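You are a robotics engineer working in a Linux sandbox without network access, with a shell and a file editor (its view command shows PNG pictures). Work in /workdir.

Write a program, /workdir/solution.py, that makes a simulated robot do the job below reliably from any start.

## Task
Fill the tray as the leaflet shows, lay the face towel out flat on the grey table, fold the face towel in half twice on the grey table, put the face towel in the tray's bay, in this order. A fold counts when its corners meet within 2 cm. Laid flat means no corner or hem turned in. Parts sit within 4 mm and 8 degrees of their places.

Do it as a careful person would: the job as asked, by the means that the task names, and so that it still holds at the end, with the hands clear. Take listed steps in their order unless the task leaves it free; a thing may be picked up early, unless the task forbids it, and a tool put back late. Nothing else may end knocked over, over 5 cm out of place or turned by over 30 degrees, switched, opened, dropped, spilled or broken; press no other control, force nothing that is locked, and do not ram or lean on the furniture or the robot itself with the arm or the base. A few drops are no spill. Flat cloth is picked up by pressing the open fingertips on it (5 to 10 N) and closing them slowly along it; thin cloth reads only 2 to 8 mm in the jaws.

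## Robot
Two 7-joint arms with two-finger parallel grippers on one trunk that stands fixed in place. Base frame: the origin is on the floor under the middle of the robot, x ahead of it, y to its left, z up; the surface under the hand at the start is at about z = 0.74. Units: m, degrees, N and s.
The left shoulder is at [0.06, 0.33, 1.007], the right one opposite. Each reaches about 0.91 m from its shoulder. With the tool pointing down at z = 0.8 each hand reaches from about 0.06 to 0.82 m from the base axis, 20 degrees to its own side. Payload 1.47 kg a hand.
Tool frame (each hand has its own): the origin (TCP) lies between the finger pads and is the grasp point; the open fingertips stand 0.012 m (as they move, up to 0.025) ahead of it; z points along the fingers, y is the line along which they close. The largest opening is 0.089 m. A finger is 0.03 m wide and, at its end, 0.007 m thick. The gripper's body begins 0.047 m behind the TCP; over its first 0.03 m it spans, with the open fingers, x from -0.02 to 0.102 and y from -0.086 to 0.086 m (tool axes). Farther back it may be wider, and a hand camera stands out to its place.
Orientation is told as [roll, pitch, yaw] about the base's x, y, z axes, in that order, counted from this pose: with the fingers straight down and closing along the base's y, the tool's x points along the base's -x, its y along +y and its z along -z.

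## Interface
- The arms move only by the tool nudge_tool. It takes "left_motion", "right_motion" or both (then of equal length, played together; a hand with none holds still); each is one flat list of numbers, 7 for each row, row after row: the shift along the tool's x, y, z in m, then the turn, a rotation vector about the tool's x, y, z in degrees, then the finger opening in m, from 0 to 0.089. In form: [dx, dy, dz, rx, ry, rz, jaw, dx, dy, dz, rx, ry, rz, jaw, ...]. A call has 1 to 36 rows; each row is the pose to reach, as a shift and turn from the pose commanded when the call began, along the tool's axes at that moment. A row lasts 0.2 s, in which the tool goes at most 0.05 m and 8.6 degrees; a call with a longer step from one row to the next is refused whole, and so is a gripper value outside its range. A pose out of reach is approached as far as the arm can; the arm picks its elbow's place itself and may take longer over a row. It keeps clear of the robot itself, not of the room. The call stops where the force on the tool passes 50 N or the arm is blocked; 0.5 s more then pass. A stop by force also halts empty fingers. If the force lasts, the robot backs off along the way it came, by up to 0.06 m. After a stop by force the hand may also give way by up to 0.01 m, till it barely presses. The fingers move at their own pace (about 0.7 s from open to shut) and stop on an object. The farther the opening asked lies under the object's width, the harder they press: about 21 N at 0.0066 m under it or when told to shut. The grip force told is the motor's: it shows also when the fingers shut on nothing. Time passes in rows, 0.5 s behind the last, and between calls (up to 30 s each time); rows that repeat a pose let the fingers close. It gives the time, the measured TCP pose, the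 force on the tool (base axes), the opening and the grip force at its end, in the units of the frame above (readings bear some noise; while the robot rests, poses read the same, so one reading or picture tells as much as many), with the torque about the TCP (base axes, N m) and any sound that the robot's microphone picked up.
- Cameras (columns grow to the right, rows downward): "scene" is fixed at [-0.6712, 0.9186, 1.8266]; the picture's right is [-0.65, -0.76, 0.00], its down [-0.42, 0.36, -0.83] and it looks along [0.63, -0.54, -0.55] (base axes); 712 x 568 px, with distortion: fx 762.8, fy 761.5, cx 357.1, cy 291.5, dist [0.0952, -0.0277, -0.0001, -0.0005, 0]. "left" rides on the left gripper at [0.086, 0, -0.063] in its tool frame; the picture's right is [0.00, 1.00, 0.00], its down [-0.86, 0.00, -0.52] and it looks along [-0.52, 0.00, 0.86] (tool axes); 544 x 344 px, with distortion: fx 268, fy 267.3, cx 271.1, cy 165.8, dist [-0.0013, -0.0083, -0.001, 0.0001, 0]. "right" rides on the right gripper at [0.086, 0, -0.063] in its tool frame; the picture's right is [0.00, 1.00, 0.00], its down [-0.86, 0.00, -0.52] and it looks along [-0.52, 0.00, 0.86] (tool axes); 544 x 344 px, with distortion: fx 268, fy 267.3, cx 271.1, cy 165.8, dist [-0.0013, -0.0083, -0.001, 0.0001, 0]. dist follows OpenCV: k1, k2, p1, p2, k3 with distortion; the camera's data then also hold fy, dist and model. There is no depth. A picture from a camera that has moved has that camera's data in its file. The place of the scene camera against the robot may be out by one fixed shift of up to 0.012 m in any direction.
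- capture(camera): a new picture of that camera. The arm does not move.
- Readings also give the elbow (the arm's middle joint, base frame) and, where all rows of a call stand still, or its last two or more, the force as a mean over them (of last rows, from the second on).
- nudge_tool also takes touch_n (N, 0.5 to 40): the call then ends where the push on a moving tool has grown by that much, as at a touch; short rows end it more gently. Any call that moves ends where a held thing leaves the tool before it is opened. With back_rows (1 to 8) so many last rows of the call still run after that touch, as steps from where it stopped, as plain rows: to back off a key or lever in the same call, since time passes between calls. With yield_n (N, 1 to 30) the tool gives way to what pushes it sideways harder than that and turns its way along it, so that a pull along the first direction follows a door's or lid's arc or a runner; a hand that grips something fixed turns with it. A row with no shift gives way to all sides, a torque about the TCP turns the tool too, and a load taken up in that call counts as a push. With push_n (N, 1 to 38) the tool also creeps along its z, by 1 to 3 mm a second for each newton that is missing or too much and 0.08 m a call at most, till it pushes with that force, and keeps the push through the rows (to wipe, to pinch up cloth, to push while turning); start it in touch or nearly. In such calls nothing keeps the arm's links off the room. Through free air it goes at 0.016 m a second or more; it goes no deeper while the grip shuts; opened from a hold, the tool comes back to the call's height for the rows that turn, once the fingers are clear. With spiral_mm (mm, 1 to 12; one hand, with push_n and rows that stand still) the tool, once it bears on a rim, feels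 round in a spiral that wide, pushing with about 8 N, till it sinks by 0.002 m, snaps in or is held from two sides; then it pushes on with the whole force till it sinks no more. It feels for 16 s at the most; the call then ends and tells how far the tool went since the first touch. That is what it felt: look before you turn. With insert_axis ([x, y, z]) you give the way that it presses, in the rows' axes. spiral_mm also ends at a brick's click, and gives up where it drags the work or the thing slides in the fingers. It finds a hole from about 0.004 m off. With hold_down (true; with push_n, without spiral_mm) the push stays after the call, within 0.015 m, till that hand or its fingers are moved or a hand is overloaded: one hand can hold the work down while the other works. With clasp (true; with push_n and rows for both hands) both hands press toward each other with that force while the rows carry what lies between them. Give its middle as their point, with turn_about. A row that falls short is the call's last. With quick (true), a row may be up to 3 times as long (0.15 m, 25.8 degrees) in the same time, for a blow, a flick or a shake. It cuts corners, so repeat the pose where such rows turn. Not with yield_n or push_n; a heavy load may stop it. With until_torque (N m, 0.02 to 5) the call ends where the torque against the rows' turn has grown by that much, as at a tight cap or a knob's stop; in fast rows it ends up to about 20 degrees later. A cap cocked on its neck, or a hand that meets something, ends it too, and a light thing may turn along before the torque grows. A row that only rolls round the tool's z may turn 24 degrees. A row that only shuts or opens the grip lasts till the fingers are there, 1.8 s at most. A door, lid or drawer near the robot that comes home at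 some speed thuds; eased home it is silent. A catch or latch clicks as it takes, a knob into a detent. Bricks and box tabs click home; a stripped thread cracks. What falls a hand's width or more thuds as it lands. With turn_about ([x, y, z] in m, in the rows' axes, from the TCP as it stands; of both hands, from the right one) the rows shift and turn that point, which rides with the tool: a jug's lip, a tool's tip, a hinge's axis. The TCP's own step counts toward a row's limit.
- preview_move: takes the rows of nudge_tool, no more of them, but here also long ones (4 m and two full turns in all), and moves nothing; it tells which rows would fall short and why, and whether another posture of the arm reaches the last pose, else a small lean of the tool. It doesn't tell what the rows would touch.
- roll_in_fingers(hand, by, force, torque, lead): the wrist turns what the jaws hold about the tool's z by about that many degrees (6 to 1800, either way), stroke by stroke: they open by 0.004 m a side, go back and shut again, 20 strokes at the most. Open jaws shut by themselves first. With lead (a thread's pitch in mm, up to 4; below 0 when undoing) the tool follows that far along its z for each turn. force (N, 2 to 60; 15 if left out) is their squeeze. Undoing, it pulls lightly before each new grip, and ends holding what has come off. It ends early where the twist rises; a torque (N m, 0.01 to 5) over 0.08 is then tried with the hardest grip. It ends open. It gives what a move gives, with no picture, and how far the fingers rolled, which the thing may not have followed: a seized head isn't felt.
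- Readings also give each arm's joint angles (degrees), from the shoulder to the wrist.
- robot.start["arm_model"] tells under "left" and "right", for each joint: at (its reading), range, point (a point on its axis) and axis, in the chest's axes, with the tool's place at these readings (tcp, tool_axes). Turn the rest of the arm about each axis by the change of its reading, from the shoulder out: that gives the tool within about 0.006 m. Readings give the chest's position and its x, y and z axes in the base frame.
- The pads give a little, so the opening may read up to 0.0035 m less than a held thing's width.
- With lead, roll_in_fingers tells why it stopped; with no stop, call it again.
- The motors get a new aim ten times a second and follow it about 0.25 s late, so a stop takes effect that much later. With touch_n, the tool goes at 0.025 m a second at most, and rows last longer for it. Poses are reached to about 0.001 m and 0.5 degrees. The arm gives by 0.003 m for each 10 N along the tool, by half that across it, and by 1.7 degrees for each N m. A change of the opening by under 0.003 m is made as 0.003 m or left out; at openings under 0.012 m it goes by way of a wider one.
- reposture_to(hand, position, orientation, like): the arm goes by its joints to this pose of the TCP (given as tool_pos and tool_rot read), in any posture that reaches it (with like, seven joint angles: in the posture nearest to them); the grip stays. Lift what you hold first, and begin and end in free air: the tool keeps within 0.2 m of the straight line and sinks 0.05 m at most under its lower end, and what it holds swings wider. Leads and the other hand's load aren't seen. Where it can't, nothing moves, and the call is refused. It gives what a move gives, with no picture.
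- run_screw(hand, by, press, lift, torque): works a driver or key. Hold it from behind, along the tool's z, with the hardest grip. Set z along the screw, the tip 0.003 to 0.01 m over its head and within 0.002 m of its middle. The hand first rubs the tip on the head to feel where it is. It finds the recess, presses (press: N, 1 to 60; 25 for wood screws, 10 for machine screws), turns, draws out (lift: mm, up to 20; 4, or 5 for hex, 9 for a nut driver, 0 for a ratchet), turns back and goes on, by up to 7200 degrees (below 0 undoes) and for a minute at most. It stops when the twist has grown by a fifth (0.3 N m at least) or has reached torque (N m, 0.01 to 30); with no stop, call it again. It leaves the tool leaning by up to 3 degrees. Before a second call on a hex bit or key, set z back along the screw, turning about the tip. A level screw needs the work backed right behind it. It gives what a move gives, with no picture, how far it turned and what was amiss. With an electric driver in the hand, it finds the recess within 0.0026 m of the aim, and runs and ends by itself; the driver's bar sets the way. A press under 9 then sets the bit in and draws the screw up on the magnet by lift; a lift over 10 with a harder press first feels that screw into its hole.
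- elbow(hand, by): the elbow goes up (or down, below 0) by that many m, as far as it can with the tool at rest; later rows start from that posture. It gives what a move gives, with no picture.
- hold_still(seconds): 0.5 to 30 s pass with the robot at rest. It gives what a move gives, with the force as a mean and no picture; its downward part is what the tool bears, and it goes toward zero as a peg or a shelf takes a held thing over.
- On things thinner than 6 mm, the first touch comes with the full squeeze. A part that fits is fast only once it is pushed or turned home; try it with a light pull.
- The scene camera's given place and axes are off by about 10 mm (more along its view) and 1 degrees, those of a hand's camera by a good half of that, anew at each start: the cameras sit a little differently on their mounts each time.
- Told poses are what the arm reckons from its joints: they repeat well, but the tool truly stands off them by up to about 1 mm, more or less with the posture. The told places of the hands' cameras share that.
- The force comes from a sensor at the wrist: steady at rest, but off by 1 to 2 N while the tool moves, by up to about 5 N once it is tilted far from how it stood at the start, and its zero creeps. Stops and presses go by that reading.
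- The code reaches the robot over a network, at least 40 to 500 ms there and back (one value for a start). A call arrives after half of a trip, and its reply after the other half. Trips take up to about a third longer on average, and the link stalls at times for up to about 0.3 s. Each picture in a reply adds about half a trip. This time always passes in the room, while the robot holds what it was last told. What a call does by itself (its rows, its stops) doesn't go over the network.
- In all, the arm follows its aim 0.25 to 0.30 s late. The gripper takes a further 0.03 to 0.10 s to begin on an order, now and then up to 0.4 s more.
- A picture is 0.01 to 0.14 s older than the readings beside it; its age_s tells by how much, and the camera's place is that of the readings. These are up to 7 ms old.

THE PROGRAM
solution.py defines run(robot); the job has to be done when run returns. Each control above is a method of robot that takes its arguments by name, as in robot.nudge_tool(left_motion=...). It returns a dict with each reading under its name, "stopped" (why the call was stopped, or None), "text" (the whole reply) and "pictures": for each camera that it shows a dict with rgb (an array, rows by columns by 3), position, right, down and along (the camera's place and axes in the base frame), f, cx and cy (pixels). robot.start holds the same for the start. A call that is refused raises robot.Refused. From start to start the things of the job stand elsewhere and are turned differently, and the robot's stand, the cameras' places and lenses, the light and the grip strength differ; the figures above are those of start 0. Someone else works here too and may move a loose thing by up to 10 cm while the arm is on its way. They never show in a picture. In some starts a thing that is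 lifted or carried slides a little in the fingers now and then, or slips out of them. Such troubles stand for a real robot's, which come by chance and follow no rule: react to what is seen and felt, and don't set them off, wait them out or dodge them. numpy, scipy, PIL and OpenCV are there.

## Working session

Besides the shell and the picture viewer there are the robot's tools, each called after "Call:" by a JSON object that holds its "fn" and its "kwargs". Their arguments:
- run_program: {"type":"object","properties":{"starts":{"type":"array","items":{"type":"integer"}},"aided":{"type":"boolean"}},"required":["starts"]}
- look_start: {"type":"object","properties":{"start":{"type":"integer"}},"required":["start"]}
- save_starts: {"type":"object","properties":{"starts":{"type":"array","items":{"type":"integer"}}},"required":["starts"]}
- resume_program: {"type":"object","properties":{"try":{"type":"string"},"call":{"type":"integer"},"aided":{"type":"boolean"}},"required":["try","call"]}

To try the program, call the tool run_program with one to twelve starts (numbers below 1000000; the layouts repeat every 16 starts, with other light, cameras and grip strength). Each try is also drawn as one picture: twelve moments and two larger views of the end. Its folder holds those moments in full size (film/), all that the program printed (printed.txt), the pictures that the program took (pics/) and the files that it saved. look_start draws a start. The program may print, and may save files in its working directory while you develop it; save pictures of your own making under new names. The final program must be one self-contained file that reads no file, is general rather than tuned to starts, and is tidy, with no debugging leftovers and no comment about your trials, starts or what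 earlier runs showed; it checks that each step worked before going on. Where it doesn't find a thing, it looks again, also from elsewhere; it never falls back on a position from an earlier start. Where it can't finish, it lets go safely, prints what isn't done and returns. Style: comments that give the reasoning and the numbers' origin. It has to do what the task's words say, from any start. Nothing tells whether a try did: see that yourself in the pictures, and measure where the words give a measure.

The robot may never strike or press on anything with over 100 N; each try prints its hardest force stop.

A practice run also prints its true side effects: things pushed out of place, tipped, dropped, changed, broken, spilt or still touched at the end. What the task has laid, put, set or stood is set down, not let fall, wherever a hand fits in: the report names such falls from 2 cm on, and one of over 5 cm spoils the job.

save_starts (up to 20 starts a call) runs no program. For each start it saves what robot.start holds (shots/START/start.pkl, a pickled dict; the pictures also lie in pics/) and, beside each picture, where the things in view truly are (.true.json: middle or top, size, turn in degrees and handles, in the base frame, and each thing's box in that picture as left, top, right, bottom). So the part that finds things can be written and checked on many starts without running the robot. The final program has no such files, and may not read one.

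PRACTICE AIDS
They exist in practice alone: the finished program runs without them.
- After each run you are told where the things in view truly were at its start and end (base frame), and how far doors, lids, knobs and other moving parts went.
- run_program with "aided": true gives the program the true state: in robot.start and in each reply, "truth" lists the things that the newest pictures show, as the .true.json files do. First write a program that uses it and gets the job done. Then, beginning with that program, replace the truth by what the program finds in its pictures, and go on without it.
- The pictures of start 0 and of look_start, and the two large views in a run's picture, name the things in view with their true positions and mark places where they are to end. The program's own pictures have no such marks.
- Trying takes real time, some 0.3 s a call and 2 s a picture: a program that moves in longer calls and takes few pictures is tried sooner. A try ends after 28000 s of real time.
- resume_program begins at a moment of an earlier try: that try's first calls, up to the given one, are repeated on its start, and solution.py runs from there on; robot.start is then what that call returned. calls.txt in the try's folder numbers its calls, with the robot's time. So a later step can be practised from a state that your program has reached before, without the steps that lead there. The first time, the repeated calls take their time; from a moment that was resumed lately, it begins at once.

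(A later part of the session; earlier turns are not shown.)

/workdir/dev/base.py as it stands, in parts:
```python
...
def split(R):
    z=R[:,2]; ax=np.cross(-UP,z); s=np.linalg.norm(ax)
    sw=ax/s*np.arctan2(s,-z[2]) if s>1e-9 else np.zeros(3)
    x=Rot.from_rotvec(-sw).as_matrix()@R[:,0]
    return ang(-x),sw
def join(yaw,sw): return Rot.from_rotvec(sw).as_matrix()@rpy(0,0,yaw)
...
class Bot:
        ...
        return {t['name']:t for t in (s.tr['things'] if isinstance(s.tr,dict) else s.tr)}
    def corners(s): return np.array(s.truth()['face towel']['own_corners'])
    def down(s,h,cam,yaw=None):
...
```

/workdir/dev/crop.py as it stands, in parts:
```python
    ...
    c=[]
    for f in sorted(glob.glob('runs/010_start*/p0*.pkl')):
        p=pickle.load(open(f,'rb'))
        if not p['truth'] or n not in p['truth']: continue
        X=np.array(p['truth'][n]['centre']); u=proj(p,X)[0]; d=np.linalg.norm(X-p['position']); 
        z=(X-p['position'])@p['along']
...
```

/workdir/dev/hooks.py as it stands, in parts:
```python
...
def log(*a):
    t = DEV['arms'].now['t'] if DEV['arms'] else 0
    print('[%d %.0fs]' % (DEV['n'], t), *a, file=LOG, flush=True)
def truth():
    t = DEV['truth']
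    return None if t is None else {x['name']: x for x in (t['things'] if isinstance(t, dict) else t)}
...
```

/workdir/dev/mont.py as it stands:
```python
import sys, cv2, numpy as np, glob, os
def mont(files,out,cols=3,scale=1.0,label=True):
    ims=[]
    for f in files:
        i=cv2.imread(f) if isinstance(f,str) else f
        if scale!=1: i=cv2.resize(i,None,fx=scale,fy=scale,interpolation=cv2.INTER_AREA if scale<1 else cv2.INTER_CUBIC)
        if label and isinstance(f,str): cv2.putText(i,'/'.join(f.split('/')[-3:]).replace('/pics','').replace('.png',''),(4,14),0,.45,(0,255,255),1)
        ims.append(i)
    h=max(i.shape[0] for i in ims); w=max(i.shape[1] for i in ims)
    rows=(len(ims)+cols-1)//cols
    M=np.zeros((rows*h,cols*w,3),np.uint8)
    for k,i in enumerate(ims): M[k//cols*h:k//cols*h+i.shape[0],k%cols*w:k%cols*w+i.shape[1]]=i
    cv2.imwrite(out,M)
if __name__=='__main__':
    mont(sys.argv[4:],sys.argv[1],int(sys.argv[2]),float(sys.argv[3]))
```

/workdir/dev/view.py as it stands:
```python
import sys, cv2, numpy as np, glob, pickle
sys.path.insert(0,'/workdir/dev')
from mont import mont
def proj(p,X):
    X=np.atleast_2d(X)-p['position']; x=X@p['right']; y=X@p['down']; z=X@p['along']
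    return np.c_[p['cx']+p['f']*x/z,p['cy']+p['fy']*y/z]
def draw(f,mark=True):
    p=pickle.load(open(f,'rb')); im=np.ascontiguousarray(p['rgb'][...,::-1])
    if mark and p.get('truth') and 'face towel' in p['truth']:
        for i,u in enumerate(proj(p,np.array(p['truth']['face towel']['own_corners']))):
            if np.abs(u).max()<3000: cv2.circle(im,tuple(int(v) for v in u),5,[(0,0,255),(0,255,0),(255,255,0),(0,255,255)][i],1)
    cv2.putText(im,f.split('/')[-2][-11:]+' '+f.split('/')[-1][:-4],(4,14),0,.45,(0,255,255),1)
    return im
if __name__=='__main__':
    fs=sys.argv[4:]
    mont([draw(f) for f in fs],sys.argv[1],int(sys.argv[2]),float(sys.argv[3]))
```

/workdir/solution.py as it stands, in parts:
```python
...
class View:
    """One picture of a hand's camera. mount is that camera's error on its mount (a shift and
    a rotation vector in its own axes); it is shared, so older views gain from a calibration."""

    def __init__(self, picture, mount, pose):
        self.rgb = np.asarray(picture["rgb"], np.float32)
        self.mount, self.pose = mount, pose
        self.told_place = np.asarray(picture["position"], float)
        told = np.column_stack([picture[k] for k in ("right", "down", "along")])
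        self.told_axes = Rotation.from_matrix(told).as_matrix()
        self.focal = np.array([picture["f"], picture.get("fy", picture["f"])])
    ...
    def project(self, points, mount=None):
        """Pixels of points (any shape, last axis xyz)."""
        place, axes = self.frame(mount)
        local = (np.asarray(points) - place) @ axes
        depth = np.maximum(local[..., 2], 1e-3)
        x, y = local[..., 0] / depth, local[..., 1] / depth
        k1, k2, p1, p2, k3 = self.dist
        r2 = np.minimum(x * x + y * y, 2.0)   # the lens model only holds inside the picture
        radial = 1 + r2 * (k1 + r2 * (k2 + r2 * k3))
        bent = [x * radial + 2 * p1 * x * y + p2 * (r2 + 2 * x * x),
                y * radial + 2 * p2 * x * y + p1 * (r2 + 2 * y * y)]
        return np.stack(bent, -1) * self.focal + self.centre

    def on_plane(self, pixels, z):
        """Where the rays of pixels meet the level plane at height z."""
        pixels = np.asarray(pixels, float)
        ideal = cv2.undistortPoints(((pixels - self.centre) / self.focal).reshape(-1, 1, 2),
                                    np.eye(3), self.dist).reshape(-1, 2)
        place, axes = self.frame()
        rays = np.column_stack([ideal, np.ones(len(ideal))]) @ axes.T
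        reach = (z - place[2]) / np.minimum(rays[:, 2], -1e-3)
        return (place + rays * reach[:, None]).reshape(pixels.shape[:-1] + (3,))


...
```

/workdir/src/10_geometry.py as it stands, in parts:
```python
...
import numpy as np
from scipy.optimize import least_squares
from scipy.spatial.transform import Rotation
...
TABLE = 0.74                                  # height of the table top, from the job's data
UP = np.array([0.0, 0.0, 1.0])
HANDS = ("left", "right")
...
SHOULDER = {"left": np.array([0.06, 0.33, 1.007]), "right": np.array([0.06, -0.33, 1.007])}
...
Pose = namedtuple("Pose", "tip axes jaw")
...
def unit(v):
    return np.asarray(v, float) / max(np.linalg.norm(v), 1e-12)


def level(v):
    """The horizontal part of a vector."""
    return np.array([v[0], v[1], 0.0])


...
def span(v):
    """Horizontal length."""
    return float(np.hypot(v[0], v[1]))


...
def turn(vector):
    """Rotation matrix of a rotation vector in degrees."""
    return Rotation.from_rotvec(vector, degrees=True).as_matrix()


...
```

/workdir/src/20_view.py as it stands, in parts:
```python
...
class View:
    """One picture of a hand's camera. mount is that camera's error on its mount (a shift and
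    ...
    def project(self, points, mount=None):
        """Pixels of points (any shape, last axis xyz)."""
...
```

View /workdir/tmp/m.png

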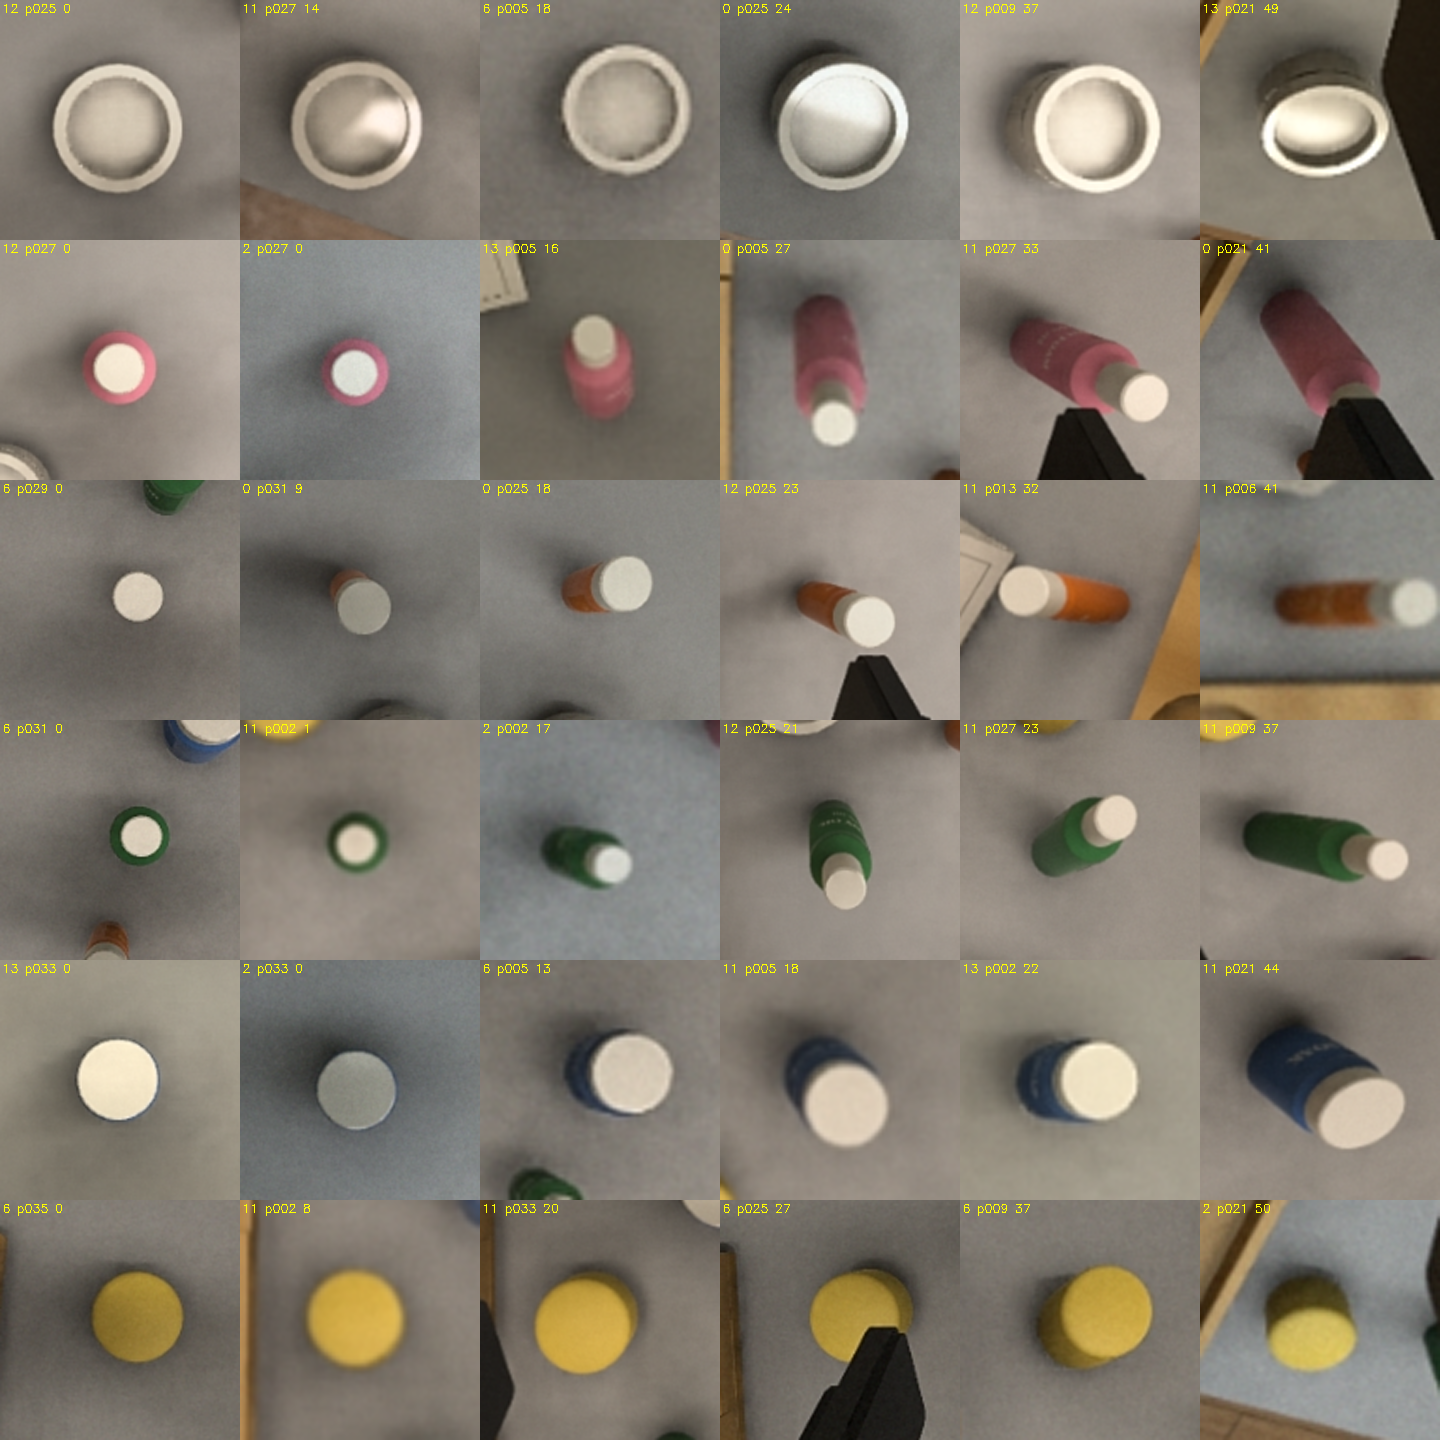

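```bash
cd /workdir; cat > dev/lib.py <<'EOF'
import sys,glob,pickle,cv2,numpy as np,time
sys.path.insert(0,'/workdir/dev')
from mont import mont
for _f in sorted(glob.glob('/workdir/src/*.py')): exec(compile(open(_f).read(),_f,'exec'))
def rnd(a,n=3): return np.round(np.asarray(a,float),n).tolist()
def load(f,mount=None):
    p=pickle.load(open(f,'rb')); v=View(p,p['mount'].copy() if mount is None else mount,Pose(*p['pose'])); v.truth=p['truth']; v.hand=p['hand']; v.name='/'.join(f.split('/')[-2:])[:-4]; return v
def bgr(v): return np.ascontiguousarray(np.clip(v.rgb[...,::-1],0,255).astype(np.uint8))
NAMES=['small soap dish','bath foam bottle','lip balm stick','body oil bottle','foot soak jar','round guest soap']
EOF
cat > dev/col.py <<'EOF'
from lib import *
import collections
def wb(rgb):
    s=cv2.resize(rgb,None,fx=.25,fy=.25,interpolation=cv2.INTER_AREA).reshape(-1,3)+2
    l=np.log(s); c=l-l.mean(1,keepdims=True); ok=(s.mean(1)>45)&(np.linalg.norm(c,axis=1)<.25)
    m=np.median(c[ok],0); ok=(s.mean(1)>45)&(np.linalg.norm(c-m,axis=1)<.08)
    return np.median(s[ok],0),ok.mean()
D=collections.defaultdict(list)
for f in sorted(glob.glob('runs/010_start*/p0*.pkl')):
    v=load(f); g,fr=wb(v.rgb); D['table'].append([np.log(g[0]/g[1]),np.log(g[2]/g[1]),g[1]])
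    T=v.truth
    def samp(name,X):
        u=v.project(X)
        if 10<u[0]<534 and 10<u[1]<215:
            c=(v.rgb[int(u[1])-1:int(u[1])+2,int(u[0])-1:int(u[0])+2].mean((0,1))+2)/g; D[name].append([np.log(c[0]/c[1]),np.log(c[2]/c[1]),c.mean()])
    for n in NAMES:
        if n in T:
            X=np.array(T[n]['centre']); d=v.place-X
            if n in(NAMES[0],NAMES[5]): samp(n,X+[0,0,.01])
            elif span(d)>.5*d[2]: samp(n,X-[0,0,.005]+unit(level(d))*.01)
    if 'guest tray' in T:
        for k in range(5): samp('wood',np.array(T['guest tray']['centre'])+np.r_[np.random.uniform(-.1,.1,2),0])
    if 'face towel' in T:
        for k in range(5): samp('towel',np.array(T['face towel']['centre'])+np.r_[np.random.uniform(-.03,.03,2),0])
for k,d in D.items(): print(k,len(d),'\n',np.round(np.percentile(d,[2,10,50,90,98],axis=0).T,2))
EOF
cd /workdir && PYTHONPATH=dev python3 dev/col.py
```

```text
Traceback (most recent call last):
  File "/workdir/dev/col.py", line 1, in <module>
    from lib import *
  File "/workdir/dev/lib.py", line 1, in <module>
    import sys,glob,pickle,cv2,numpy as np,time
ModuleNotFoundError: No module named 'cv2'
```

```bash
cd /workdir && echo $PYTHONPATH; python3 dev/col.py
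```

```text
table 158 
 [[-5.0000e-02 -3.0000e-02  5.0000e-02  7.0000e-02  8.0000e-02]
 [-1.4000e-01 -1.2000e-01 -7.0000e-02 -0.0000e+00  1.0000e-02]
 [ 8.9050e+01  9.9440e+01  1.2009e+02  1.3977e+02  1.4926e+02]]
round guest soap 36 
 [[ 0.12  0.12  0.13  0.14  0.15]
 [-0.9  -0.86 -0.76 -0.68 -0.62]
 [ 0.87  1.04  1.18  1.3   1.39]]
wood 377 
 [[ 0.18  0.2   0.22  0.27  0.29]
 [-0.66 -0.56 -0.45 -0.38 -0.35]
 [ 0.6   0.82  1.01  1.29  1.45]]
towel 170 
 [[0.13 0.15 0.18 0.2  0.22]
 [0.25 0.3  0.35 0.39 0.41]
 [0.45 0.59 0.86 1.08 1.24]]
bath foam bottle 11 
 [[0.47 0.47 0.52 0.56 0.59]
 [0.03 0.04 0.08 0.14 0.15]
 [0.52 0.52 0.7  0.87 0.95]]
lip balm stick 26 
 [[ 0.34  0.5   0.61  0.65  0.66]
 [-1.22 -1.18 -0.77 -0.48 -0.33]
 [ 0.38  0.4   0.5   0.64  0.82]]
body oil bottle 7 
 [[-0.58 -0.56 -0.48 -0.43 -0.39]
 [-0.57 -0.57 -0.53 -0.41 -0.39]
 [ 0.26  0.27  0.3   0.31  0.31]]
small soap dish 26 
 [[-0.01 -0.    0.01  0.02  0.03]
 [-0.06 -0.05 -0.04 -0.02  0.  ]
 [ 1.01  1.19  1.45  1.63  1.73]]
foot soak jar 12 
 [[-0.39 -0.36 -0.3   0.    0.03]
 [-0.06 -0.01  0.35  0.42  0.42]
 [ 0.33  0.34  0.51  1.21  1.42]]
```

```bash
cd /workdir; cat > src/20_view.py <<'EOF'

# ---------------------------------------------------------------------------------------
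# Pictures
# ---------------------------------------------------------------------------------------

# A tint is (ln red/green, ln blue/green) against the grey of the table, which takes out both
# shade and the camera's colour cast. Each stuff has a range of hues (the tint's angle, in
# degrees) and of strengths (its length), set round the tint that it shows in the pictures.
STUFF = {
    "wood": ((-74, -54), (0.25, 0.85)),       # (0.22, -0.45)
    "towel": ((42, 85), (0.17, 0.80)),        # (0.18, 0.35)
    "yellow": ((-92, -75), (0.50, 2.00)),     # (0.13, -0.76)
    "pink": ((-12, 28), (0.30, 1.20)),        # (0.52, 0.08)
    "orange": ((-64, -30), (0.72, 2.50)),     # (0.61, -0.77)
    "green": ((-160, -110), (0.35, 1.50)),    # (-0.48, -0.53)
    "blue": ((110, 150), (0.28, 1.20)),       # (-0.30, 0.35)
    "grey": ((-180, 180), (0.00, 0.13)),
}


def sample(image, pixels):
    """The image between its pixels; NaN outside it."""
    flat = np.asarray(pixels, np.float32).reshape(-1, 2)
    values = ndimage.map_coordinates(image, flat.T[::-1], np.float32, order=1, cval=np.nan)
    return values.reshape(np.shape(pixels)[:-1])


class View:
    """One picture of a hand's camera. mount is that camera's error on its mount (a shift and
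    a rotation vector in its own axes); it is shared, so older views gain from a calibration."""

    def __init__(self, picture, mount, pose):
        self.mount, self.pose = mount, pose
        self.told_place = np.asarray(picture["position"], float)
        told = np.column_stack([picture[k] for k in ("right", "down", "along")])
        self.told_axes = Rotation.from_matrix(told).as_matrix()
        self.focal = np.array([picture["f"], picture.get("fy", picture["f"])])
        self.centre = np.array([picture["cx"], picture["cy"]])
        self.dist = np.asarray(picture.get("dist", np.zeros(5)), float)

        # Exposure and cast change with each picture. The table is the commonest near-grey
        # in it; no cast is stronger than 0.16, and the 2 levels added calm the darkest pixels.
        rgb = np.asarray(picture["rgb"], np.float32) + 2.0
        few = rgb[::4, ::4].reshape(-1, 3)
        cast = np.log(few[:, ::2] / few[:, 1:2]) - [0.02, -0.06]
        greys = few[(np.abs(cast).max(1) < 0.16) & (few[:, 1] > 50)]
        self.rgb = rgb / (np.median(greys, 0) if len(greys) > 200 else np.float32(120.0))
        smooth = cv2.GaussianBlur(self.rgb, (0, 0), 0.8)
        self.light = smooth.mean(2)
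        self.warmth = smooth[..., 0] - smooth[..., 2]
        red, blue = (np.log(smooth[..., k] / smooth[..., 1]) for k in (0, 2))
        self.hue, self.strength = np.degrees(np.arctan2(blue, red)), np.hypot(red, blue)

        # The hand's own fingers: black, and reaching in from the picture's lower edge.
        dark = (self.light < 0.42) & (self.strength < 0.22)
        dark[:len(dark) // 2] = False
        parts = ndimage.label(ndimage.binary_opening(dark, iterations=2))[0]
        fingers = np.isin(parts, parts[-3]) & (parts > 0)
        self.hidden = ndimage.binary_dilation(ndimage.binary_fill_holes(fingers), iterations=4)

    def masked(self, image):
        return np.where(self.hidden, np.float32(np.nan), image.astype(np.float32))

    def shows(self, stuff):
        """1 where the picture has that stuff's colour, 0 where not, NaN behind the fingers."""
        (low, high), (weak, strong) = STUFF[stuff]
        return self.masked((self.hue >= low) & (self.hue <= high) & (self.light > 0.12)
                           & (self.strength >= weak) & (self.strength <= strong))

    def frame(self, mount=None):
        mount = self.mount if mount is None else mount
        return self.told_place + self.told_axes @ mount[:3], self.told_axes @ turn(mount[3:])

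    @property
    def place(self):
        return self.frame()[0]

    def project(self, points, mount=None):
        """Pixels of points (any shape, last axis xyz)."""
        place, axes = self.frame(mount)
        local = (np.asarray(points) - place) @ axes
        depth = np.maximum(local[..., 2], 1e-3)
        x, y = local[..., 0] / depth, local[..., 1] / depth
        k1, k2, p1, p2, k3 = self.dist
        r2 = np.minimum(x * x + y * y, 2.0)   # the lens model only holds inside the picture
        radial = 1 + r2 * (k1 + r2 * (k2 + r2 * k3))
        bent = [x * radial + 2 * p1 * x * y + p2 * (r2 + 2 * x * x),
                y * radial + 2 * p2 * x * y + p1 * (r2 + 2 * y * y)]
        return np.stack(bent, -1) * self.focal + self.centre

    def on_plane(self, pixels, z):
        """Where the rays of pixels meet the level plane at height z."""
        pixels = np.asarray(pixels, float)
        ideal = cv2.undistortPoints(((pixels - self.centre) / self.focal).reshape(-1, 1, 2),
                                    np.eye(3), self.dist).reshape(-1, 2)
        place, axes = self.frame()
        rays = np.column_stack([ideal, np.ones(len(ideal))]) @ axes.T
        reach = (z - place[2]) / np.minimum(rays[:, 2], -1e-3)
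        return (place + rays * reach[:, None]).reshape(pixels.shape[:-1] + (3,))

    def at(self, image, points):
        """The image's values where points appear in it."""
        return sample(image, self.project(points))

    def edges(self, image, points, outward, reach, least):
        """Looks up to reach pixels to both sides of a model's level edge for the steepest
        outward fall of the image, if it is at least that much a pixel. Gives which points
        have one, its pixel, and the edge's normal in the picture."""
        here = self.project(points)
        along = self.project(points + 1e-4 * np.cross(UP, outward)) - here
        normal = along[:, ::-1] * [1, -1] / np.linalg.norm(along, axis=1, keepdims=True)
        normal *= np.sign(np.sum(normal * (self.project(points + 1e-4 * outward) - here), 1))[:, None]
        offsets = np.arange(-reach - 1, reach + 1.1, 0.5)
        profile = sample(self.masked(image), here[:, None] + normal[:, None] * offsets[:, None])
        fall = np.nan_to_num(profile[:, :-2] - profile[:, 2:])
        best = 1 + np.argmax(fall[:, 1:-1] * np.exp(-(offsets[2:-2] / reach) ** 2), 1)
        before, peak, after = (fall[np.arange(len(best)), best + k] for k in (-1, 0, 1))
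        nudge = np.clip((after - before) / np.maximum(4 * peak - 2 * before - 2 * after, 1e-6), -1, 1)
        found = (peak > least) & np.isfinite(profile[:, np.abs(offsets) <= 4]).all(1)
        return found, here + normal * (offsets[best + 1] + 0.5 * nudge)[:, None], normal

EOF
sed -i 's/^from scipy.optimize import least_squares/from scipy import ndimage\nfrom scipy.optimize import least_squares/' src/10_geometry.py
cat > dev/fit_dims.py <<'EOF'
from lib import *
# dims: L,W,hw, Wb,hb,ub (block start), up, v0..v4, r0..r4, Lnear
d0=np.array([.29,.236,.022,.236,.020,.075,.110, .082,.029,-.010,-.046,-.091, .031,.017,.012,.015,.021])
def model(d,tr,eye,rims):
    L,W,hw,Wb,hb,ub,up=d[:7]; R=turn(UP*tr[2]); o=np.array([tr[0],tr[1],TABLE]); e=(eye-o)@R
    P=[];N=[]
    if rims:
        a=np.linspace(0,2*np.pi,32,endpoint=False); n=np.c_[np.cos(a),np.sin(a),0*a]
        for v,r in zip(d[7:12],d[12:17]): P.append([up,v,hb]+r*n); N.append(-n)
    else:
        for (a,b,h,n) in (((-L/2,-W/2),(-L/2,W/2),hw,(-1,0)),((-L/2,W/2),(ub,W/2),hw,(0,1)),((-L/2,-W/2),(ub,-W/2),hw,(0,-1)),((ub,Wb/2),(L/2,Wb/2),hb,(0,1)),((ub,-Wb/2),(L/2,-Wb/2),hb,(0,-1)),((L/2,-Wb/2),(L/2,Wb/2),hb,(1,0))):
            a,b,n=np.array(a),np.array(b),np.array(n); k=20 if np.linalg.norm(a-b)>.1 else 6; f=np.linspace(.12,.88,k)[:,None]
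            z=0 if (e[:2]-a)@n>0 else h
            P.append(np.c_[a+f*(b-a),np.full(k,z)]); N.append(np.tile(np.r_[n,0],(k,1)))
    return np.vstack(P)@R.T+o,np.vstack(N)@R.T
sets=[]
for s in (0,2,6,11,12,13):
    for h in HANDS:
        m=np.zeros(6); vs=[load(f,m) for f in sorted(glob.glob(f'runs/010_start{s}/p*_{h}.pkl'))]
        vs=vs[2:10] if h=='right' else vs[2:-4]
        c=[v.truth['guest tray'] for v in vs if 'guest tray' in v.truth][0]
        sets.append(dict(s=s,h=h,m=m,vs=vs,true=np.array(c['centre'][:2]+[0.]),tr=np.array(c['centre'][:2]+[0.])))
d=d0.copy()
def matches(S,reach,rims):
    out=[]
    for v in S['vs']:
        for r in ([0,1] if rims else [0]):
            P,N=model(d,S['tr'],v.place,r); ok,px,nr=v.edges(np.log(v.light) if r else v.warmth,P,N,reach,.03)
            out.append((v,r,ok,px[ok],nr[ok],v.place))
    return out
def res(M,d,tr,m): return np.concatenate([np.sum((v.project(model(d,tr,eye,r)[0][ok],m)-px)*nr,1) for v,r,ok,px,nr,eye in M])
def solve(S,reach,rims):
    M=matches(S,reach,rims); S['M']=M
    f=lambda x:np.r_[res(M,d,x[:3],x[3:]),x[3:6]/.008,x[6:]/.8]
    r=least_squares(f,np.r_[S['tr'],S['m']],loss='cauchy',f_scale=max(.5,reach/5),x_scale=[.001,.001,.1,.001,.001,.001,.1,.1,.1])
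    S['tr']=r.x[:3]; S['m'][:]=r.x[3:]; S['rms']=np.median(np.abs(r.fun))
for S in sets:
    for reach,rims in ((25,0),(10,0),(6,1)): solve(S,reach,rims)
for it in range(5):
    def f(x):
        dd=x.copy(); dd[0]=.29; dd[2]=.022
        return np.r_[np.concatenate([res(S['M'],dd,S['tr'],S['m']) for S in sets]),(x-d0)/.02]
    d=least_squares(f,d,loss='cauchy',f_scale=.6,x_scale=.001,max_nfev=6).x
    print(rnd(d*1000,1))
    for S in sets: solve(S,4,1)
for S in sets: print(S['s'],S['h'],len(S['vs']),'tray err',rnd((S['tr']-S['true'])*[1000,1000,1],2),'mount',rnd(S['m']*[1000,1000,1000,1,1,1],2),round(S['rms'],2))
pickle.dump({(S['s'],S['h']):S['m'] for S in sets},open('tmp/mounts010.pkl','wb'))
ims=[]
for v in sets[0]['vs'][:4]:
    im=cv2.resize(np.clip(v.rgb[...,::-1]*120,0,255).astype(np.uint8),None,fx=1.5,fy=1.5,interpolation=cv2.INTER_CUBIC)
    for r in (0,1):
        for u in v.project(model(d,sets[0]['tr'],v.place,r)[0]): cv2.circle(im,tuple(int(round(a)) for a in (u+.5)*1.5-.5),1,(255,0,0),-1)
    ims.append(im)
mont(ims,'tmp/m.png',2)
EOF
time python3 dev/fit_dims.py
```

```text
[290.0, 237.1, 22.0, 235.8, 19.9, 75.0, 108.7, 82.5, 29.2, -9.6, -46.3, -91.2, 28.7, 15.6, 10.6, 13.5, 19.4]
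[290.0, 237.3, 22.0, 235.7, 19.0, 61.4, 108.8, 82.9, 29.1, -9.8, -46.6, -91.6, 28.7, 15.7, 10.7, 13.7, 19.6]Traceback (most recent call last):
  File "/workdir/dev/fit_dims.py", line 43, in <module>
    d=least_squares(f,d,loss='cauchy',f_scale=.6,x_scale=.001,max_nfev=6).x
      ~~~~~~~~~~~~~^^^^^^^^^^^^^^^^^^^^^^^^^^^^^^^^^^^^^^^^^^^^^^^^^^^^^^
    return func(*args, **kwargs)
    result = trf(vector_fun.fun, vector_fun.jac, x0, f0, J0, lb, ub, ftol, xtol,
                 gtol, max_nfev, x_scale, loss_function, tr_solver,
                 tr_options.copy(), verbose, callback=callback_wrapped)
    return trf_no_bounds(
        fun, jac, x0, f0, J0, ftol, xtol, gtol, max_nfev, x_scale,
        loss_function, tr_solver, tr_options, verbose, callback=callback)
    f_new = fun(x_new)
    self._update_fun()
    ~~~~~~~~~~~~~~~~^^
    self.f = self.fun_wrapped(xp_copy(self.x))
             ~~~~~~~~~~~~~~~~^^^^^^^^^^^^^^^^^
    return np.atleast_1d(self.fun(x))
                         ~~~~~~~~^^^
    return self.f(x, *self.args, **self.kwargs)
           ~~~~~~^^^^^^^^^^^^^^^^^^^^^^^^^^^^^^
  File "/workdir/dev/fit_dims.py", line 42, in f
    return np.r_[np.concatenate([res(S['M'],dd,S['tr'],S['m']) for S in sets]),(x-d0)/.02]
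                                 ~~~^^^^^^^^^^^^^^^^^^^^^^^^^^
  File "/workdir/dev/fit_dims.py", line 31, in res
    def res(M,d,tr,m): return np.concatenate([np.sum((v.project(model(d,tr,eye,r)[0][ok],m)-px)*nr,1) for v,r,ok,px,nr,eye in M])
                                                                ~~~~~~~~~~~~~~~~~~~~^^^^
IndexError: boolean index did not match indexed array along axis 0; size of axis is 120 but size of corresponding boolean axis is 92

real	0m15.039s
user	0m21.366s
sys	0m0.573s
```

View /workdir/tmp/m.png

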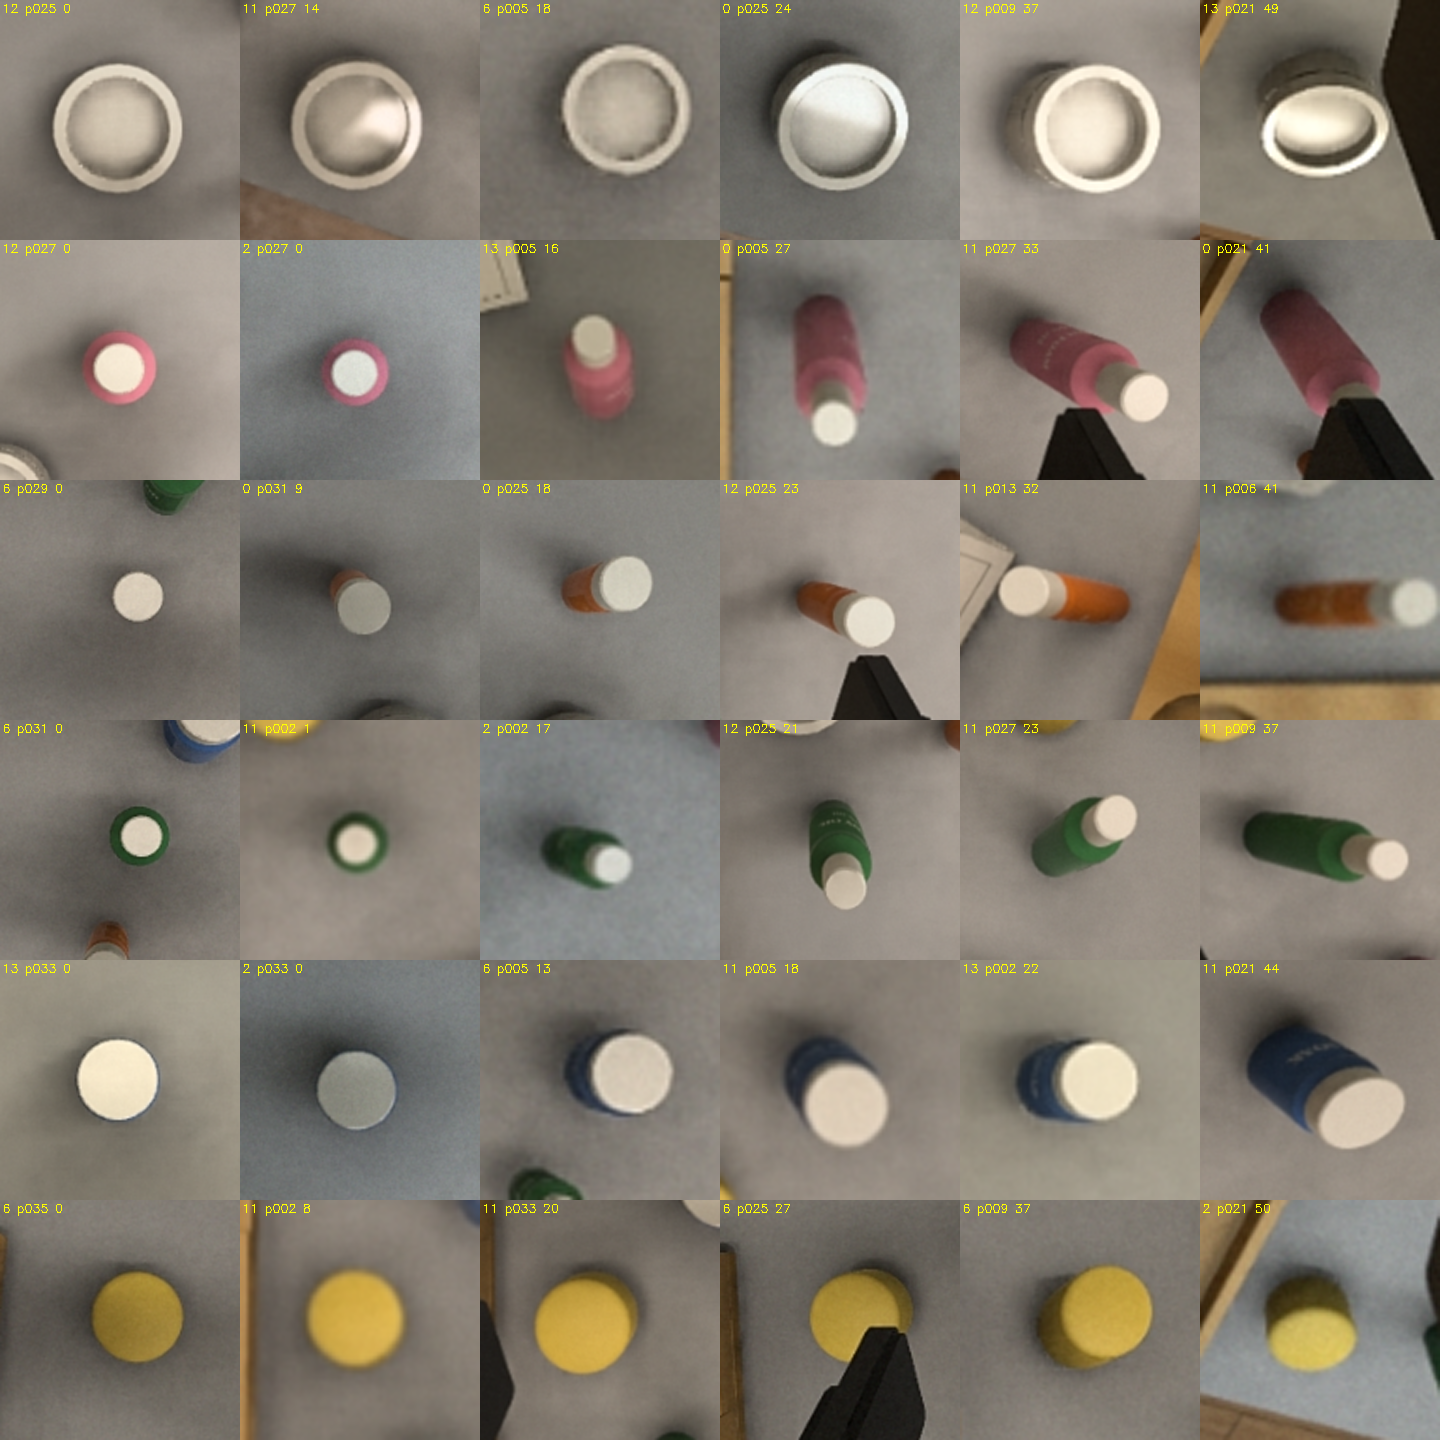

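```bash
cd /workdir; sed -i 's/dd=x.copy(); dd\[0\]=.29; dd\[2\]=.022/dd=x.copy(); dd[0]=.29; dd[2]=.022; dd[5]=.075/; s/np.log(v.light) if r else/v.light if r else/; s/for it in range(5)/for it in range(8)/' dev/fit_dims.py; time python3 dev/fit_dims.py
```

```text
[290.0, 237.1, 22.0, 235.7, 19.8, 75.0, 108.9, 83.1, 29.2, -9.7, -46.5, -91.4, 28.7, 15.8, 10.8, 13.9, 19.8]
[290.0, 237.4, 22.0, 235.7, 19.2, 75.0, 108.9, 83.0, 29.2, -9.8, -46.7, -91.7, 28.8, 15.9, 10.9, 14.0, 19.9]
[290.0, 237.4, 22.0, 235.9, 18.8, 75.0, 108.9, 83.1, 29.1, -9.9, -46.8, -91.9, 28.9, 15.9, 11.0, 14.0, 19.9]
[290.0, 237.2, 22.0, 236.0, 18.6, 75.0, 108.8, 83.1, 29.1, -9.9, -46.8, -91.9, 28.9, 16.0, 11.0, 14.0, 19.9]
[290.0, 237.1, 22.0, 236.0, 18.4, 75.0, 108.7, 83.0, 29.1, -9.9, -46.9, -92.0, 28.9, 16.0, 11.0, 14.0, 19.9]
[290.0, 237.0, 22.0, 236.0, 18.2, 75.0, 108.6, 83.0, 29.0, -10.0, -46.9, -92.0, 28.9, 16.0, 11.0, 14.0, 19.9]
[290.0, 236.9, 22.0, 236.0, 18.1, 75.0, 108.6, 83.0, 29.0, -10.0, -46.9, -92.0, 28.9, 16.0, 11.0, 14.0, 19.9]
[290.0, 236.8, 22.0, 236.0, 18.0, 75.0, 108.5, 83.0, 29.0, -10.0, -46.9, -92.0, 28.9, 16.0, 11.0, 14.0, 19.9]
0 left 5 tray err [-1.2, 0.41, -0.03] mount [0.02, -1.74, -7.29, 0.07, 0.7, 0.02] 0.22
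0 right 8 tray err [-0.34, -0.39, 0.02] mount [2.77, 3.08, 10.91, -0.14, 0.32, -0.79] 0.25
2 left 3 tray err [-0.99, 0.22, 0.28] mount [-2.47, -5.26, -19.95, 0.18, -0.15, -0.31] 0.11
2 right 8 tray err [-0.48, -0.53, -0.08] mount [3.09, -1.96, -15.61, 0.6, -0.1, -0.4] 0.23
6 left 5 tray err [0.61, -0.57, 0.16] mount [-3.45, 0.93, 7.88, 0.28, 0.54, -0.2] 0.19
6 right 8 tray err [-1.54, 0.16, -0.03] mount [-6.82, 0.18, -7.39, -0.77, -0.29, -0.1] 0.21
11 left 5 tray err [-0.73, -0.65, 0.12] mount [-2.47, 1.96, 4.24, 0.17, -0.46, -0.1] 0.17
11 right 8 tray err [-0.68, 0.5, 0.06] mount [3.41, 1.35, 2.94, 0.16, -0.09, -0.63] 0.26
12 left 3 tray err [0.28, 0.06, -0.08] mount [-0.36, -0.39, 11.7, 0.06, -0.2, 0.54] 0.13
12 right 8 tray err [-1.25, -0.95, -0.07] mount [2.2, -2.61, -0.17, -0.19, -0.03, -0.05] 0.2
13 left 5 tray err [-1.09, 0.82, 0.05] mount [-2.54, 1.94, -6.43, -0.5, -0.35, 0.3] 0.21
13 right 8 tray err [1.13, 0.55, -0.32] mount [2.75, 2.72, -8.9, 0.59, -0.3, 0.61] 0.27
real	0m34.533s
user	0m50.880s
sys	0m0.339s
```

```bash
cd /workdir; ls shots/0 shots/0/pics; cat > dev/layouts.py <<'EOF'
from lib import *
import json
def layout(s):
    T={}
    for f in glob.glob(f'/workdir/shots/{s}/pics/*.true.json'):
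        t=json.load(open(f)); t=t['things'] if isinstance(t,dict) else t
        for x in t: T[x['name']]=x
    return T
if __name__=='__main__':
  ims=[]
  for s in range(16):
    T=layout(s); im=np.full((400,400,3),255,np.uint8)
    px=lambda p:(int(200-p[1]*290),int(390-p[0]*330*290/330*1.0))
    def rect(c,sz,yaw,col):
        R=turn(UP*yaw)[:2,:2]; cv2.polylines(im,[np.array([px(np.array(c[:2])+R@(np.array(k)*sz[:2]/2)) for k in ((1,1),(1,-1),(-1,-1),(-1,1))])],True,col,1)
    for n,x in T.items():
        c=x.get('centre',x.get('top'))
        if n in NAMES: cv2.circle(im,px(c),int(x['size'][0]/2*290),[(160,160,160),(180,100,255),(0,120,255),(0,140,0),(200,0,0),(0,210,230)][NAMES.index(n)],-1)
        elif n=='face towel': cv2.fillPoly(im,[np.array([px(p) for p in x['corners']])],(200,120,170))
        elif 'size' in x and (n in('grey table','guest tray') or 'leaflet' in n): rect(c,np.array(x['size']),x['yaw'],(0,0,0))
    cv2.circle(im,px(SHOULDER['right']),3,(0,0,0),-1); cv2.circle(im,px(SHOULDER['right']),int(.705*290),(0,200,0),1);cv2.circle(im,px(SHOULDER['right']),int(.25*290),(0,200,0),1)
    cv2.putText(im,str(s),(4,14),0,.5,(0,0,0),1); ims.append(im[50:])
    cv2.putText(ims[-1],str(s),(4,14),0,.5,(0,0,0),1)
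    if s==0: print([ (n,x) for n,x in T.items() if 'leaf' in n])
  mont(ims,'tmp/m.png',4)
EOF
python3 dev/layouts.py
```

```text
shots/0:
pics
start.pkl

shots/0/pics:
000_left.json
000_left.png
000_left.true.json
000_right.json
000_right.png
000_right.true.json
000_scene.json
000_scene.png
000_scene.true.json
[('leaflet', {'name': 'leaflet', 'centre': [0.727, 0.175, 0.873], 'size': [0.42, 0.193, 0.265], 'yaw': -86.0, 'tilt': 0, 'foot_top_z': [0.74, 1.005], 'box': [142, 195, 423, 349]})]
```

View /workdir/tmp/m.png

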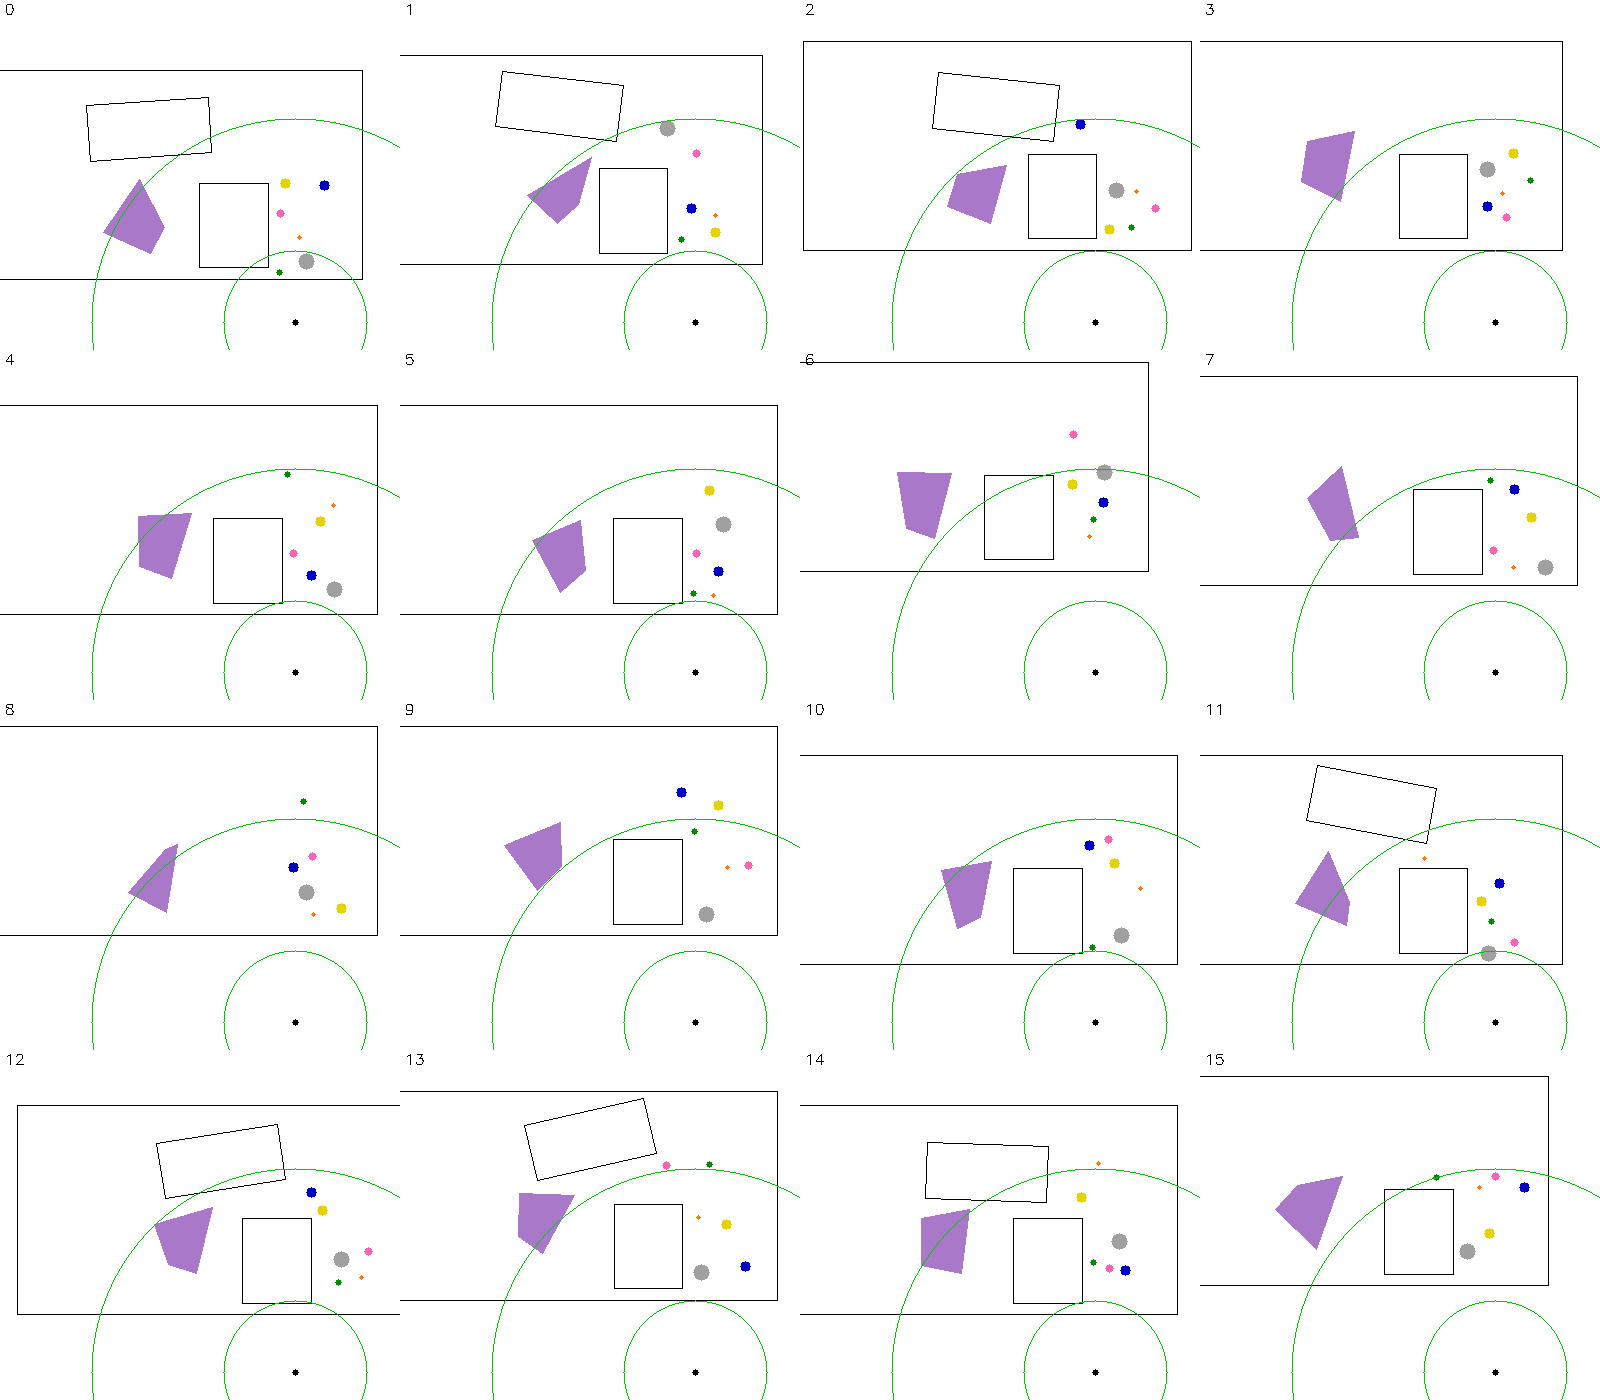

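```bash
cd /workdir; python3 dev/view.py tmp/m.png 3 1 runs/010_start{2,11,13}/p002*.pkl runs/010_start{2,11,13}/p005*.pkl runs/010_start{2,11,13}/p006*.pkl runs/010_start0/p05[024]*.pkl
```

```text
(no output)
```

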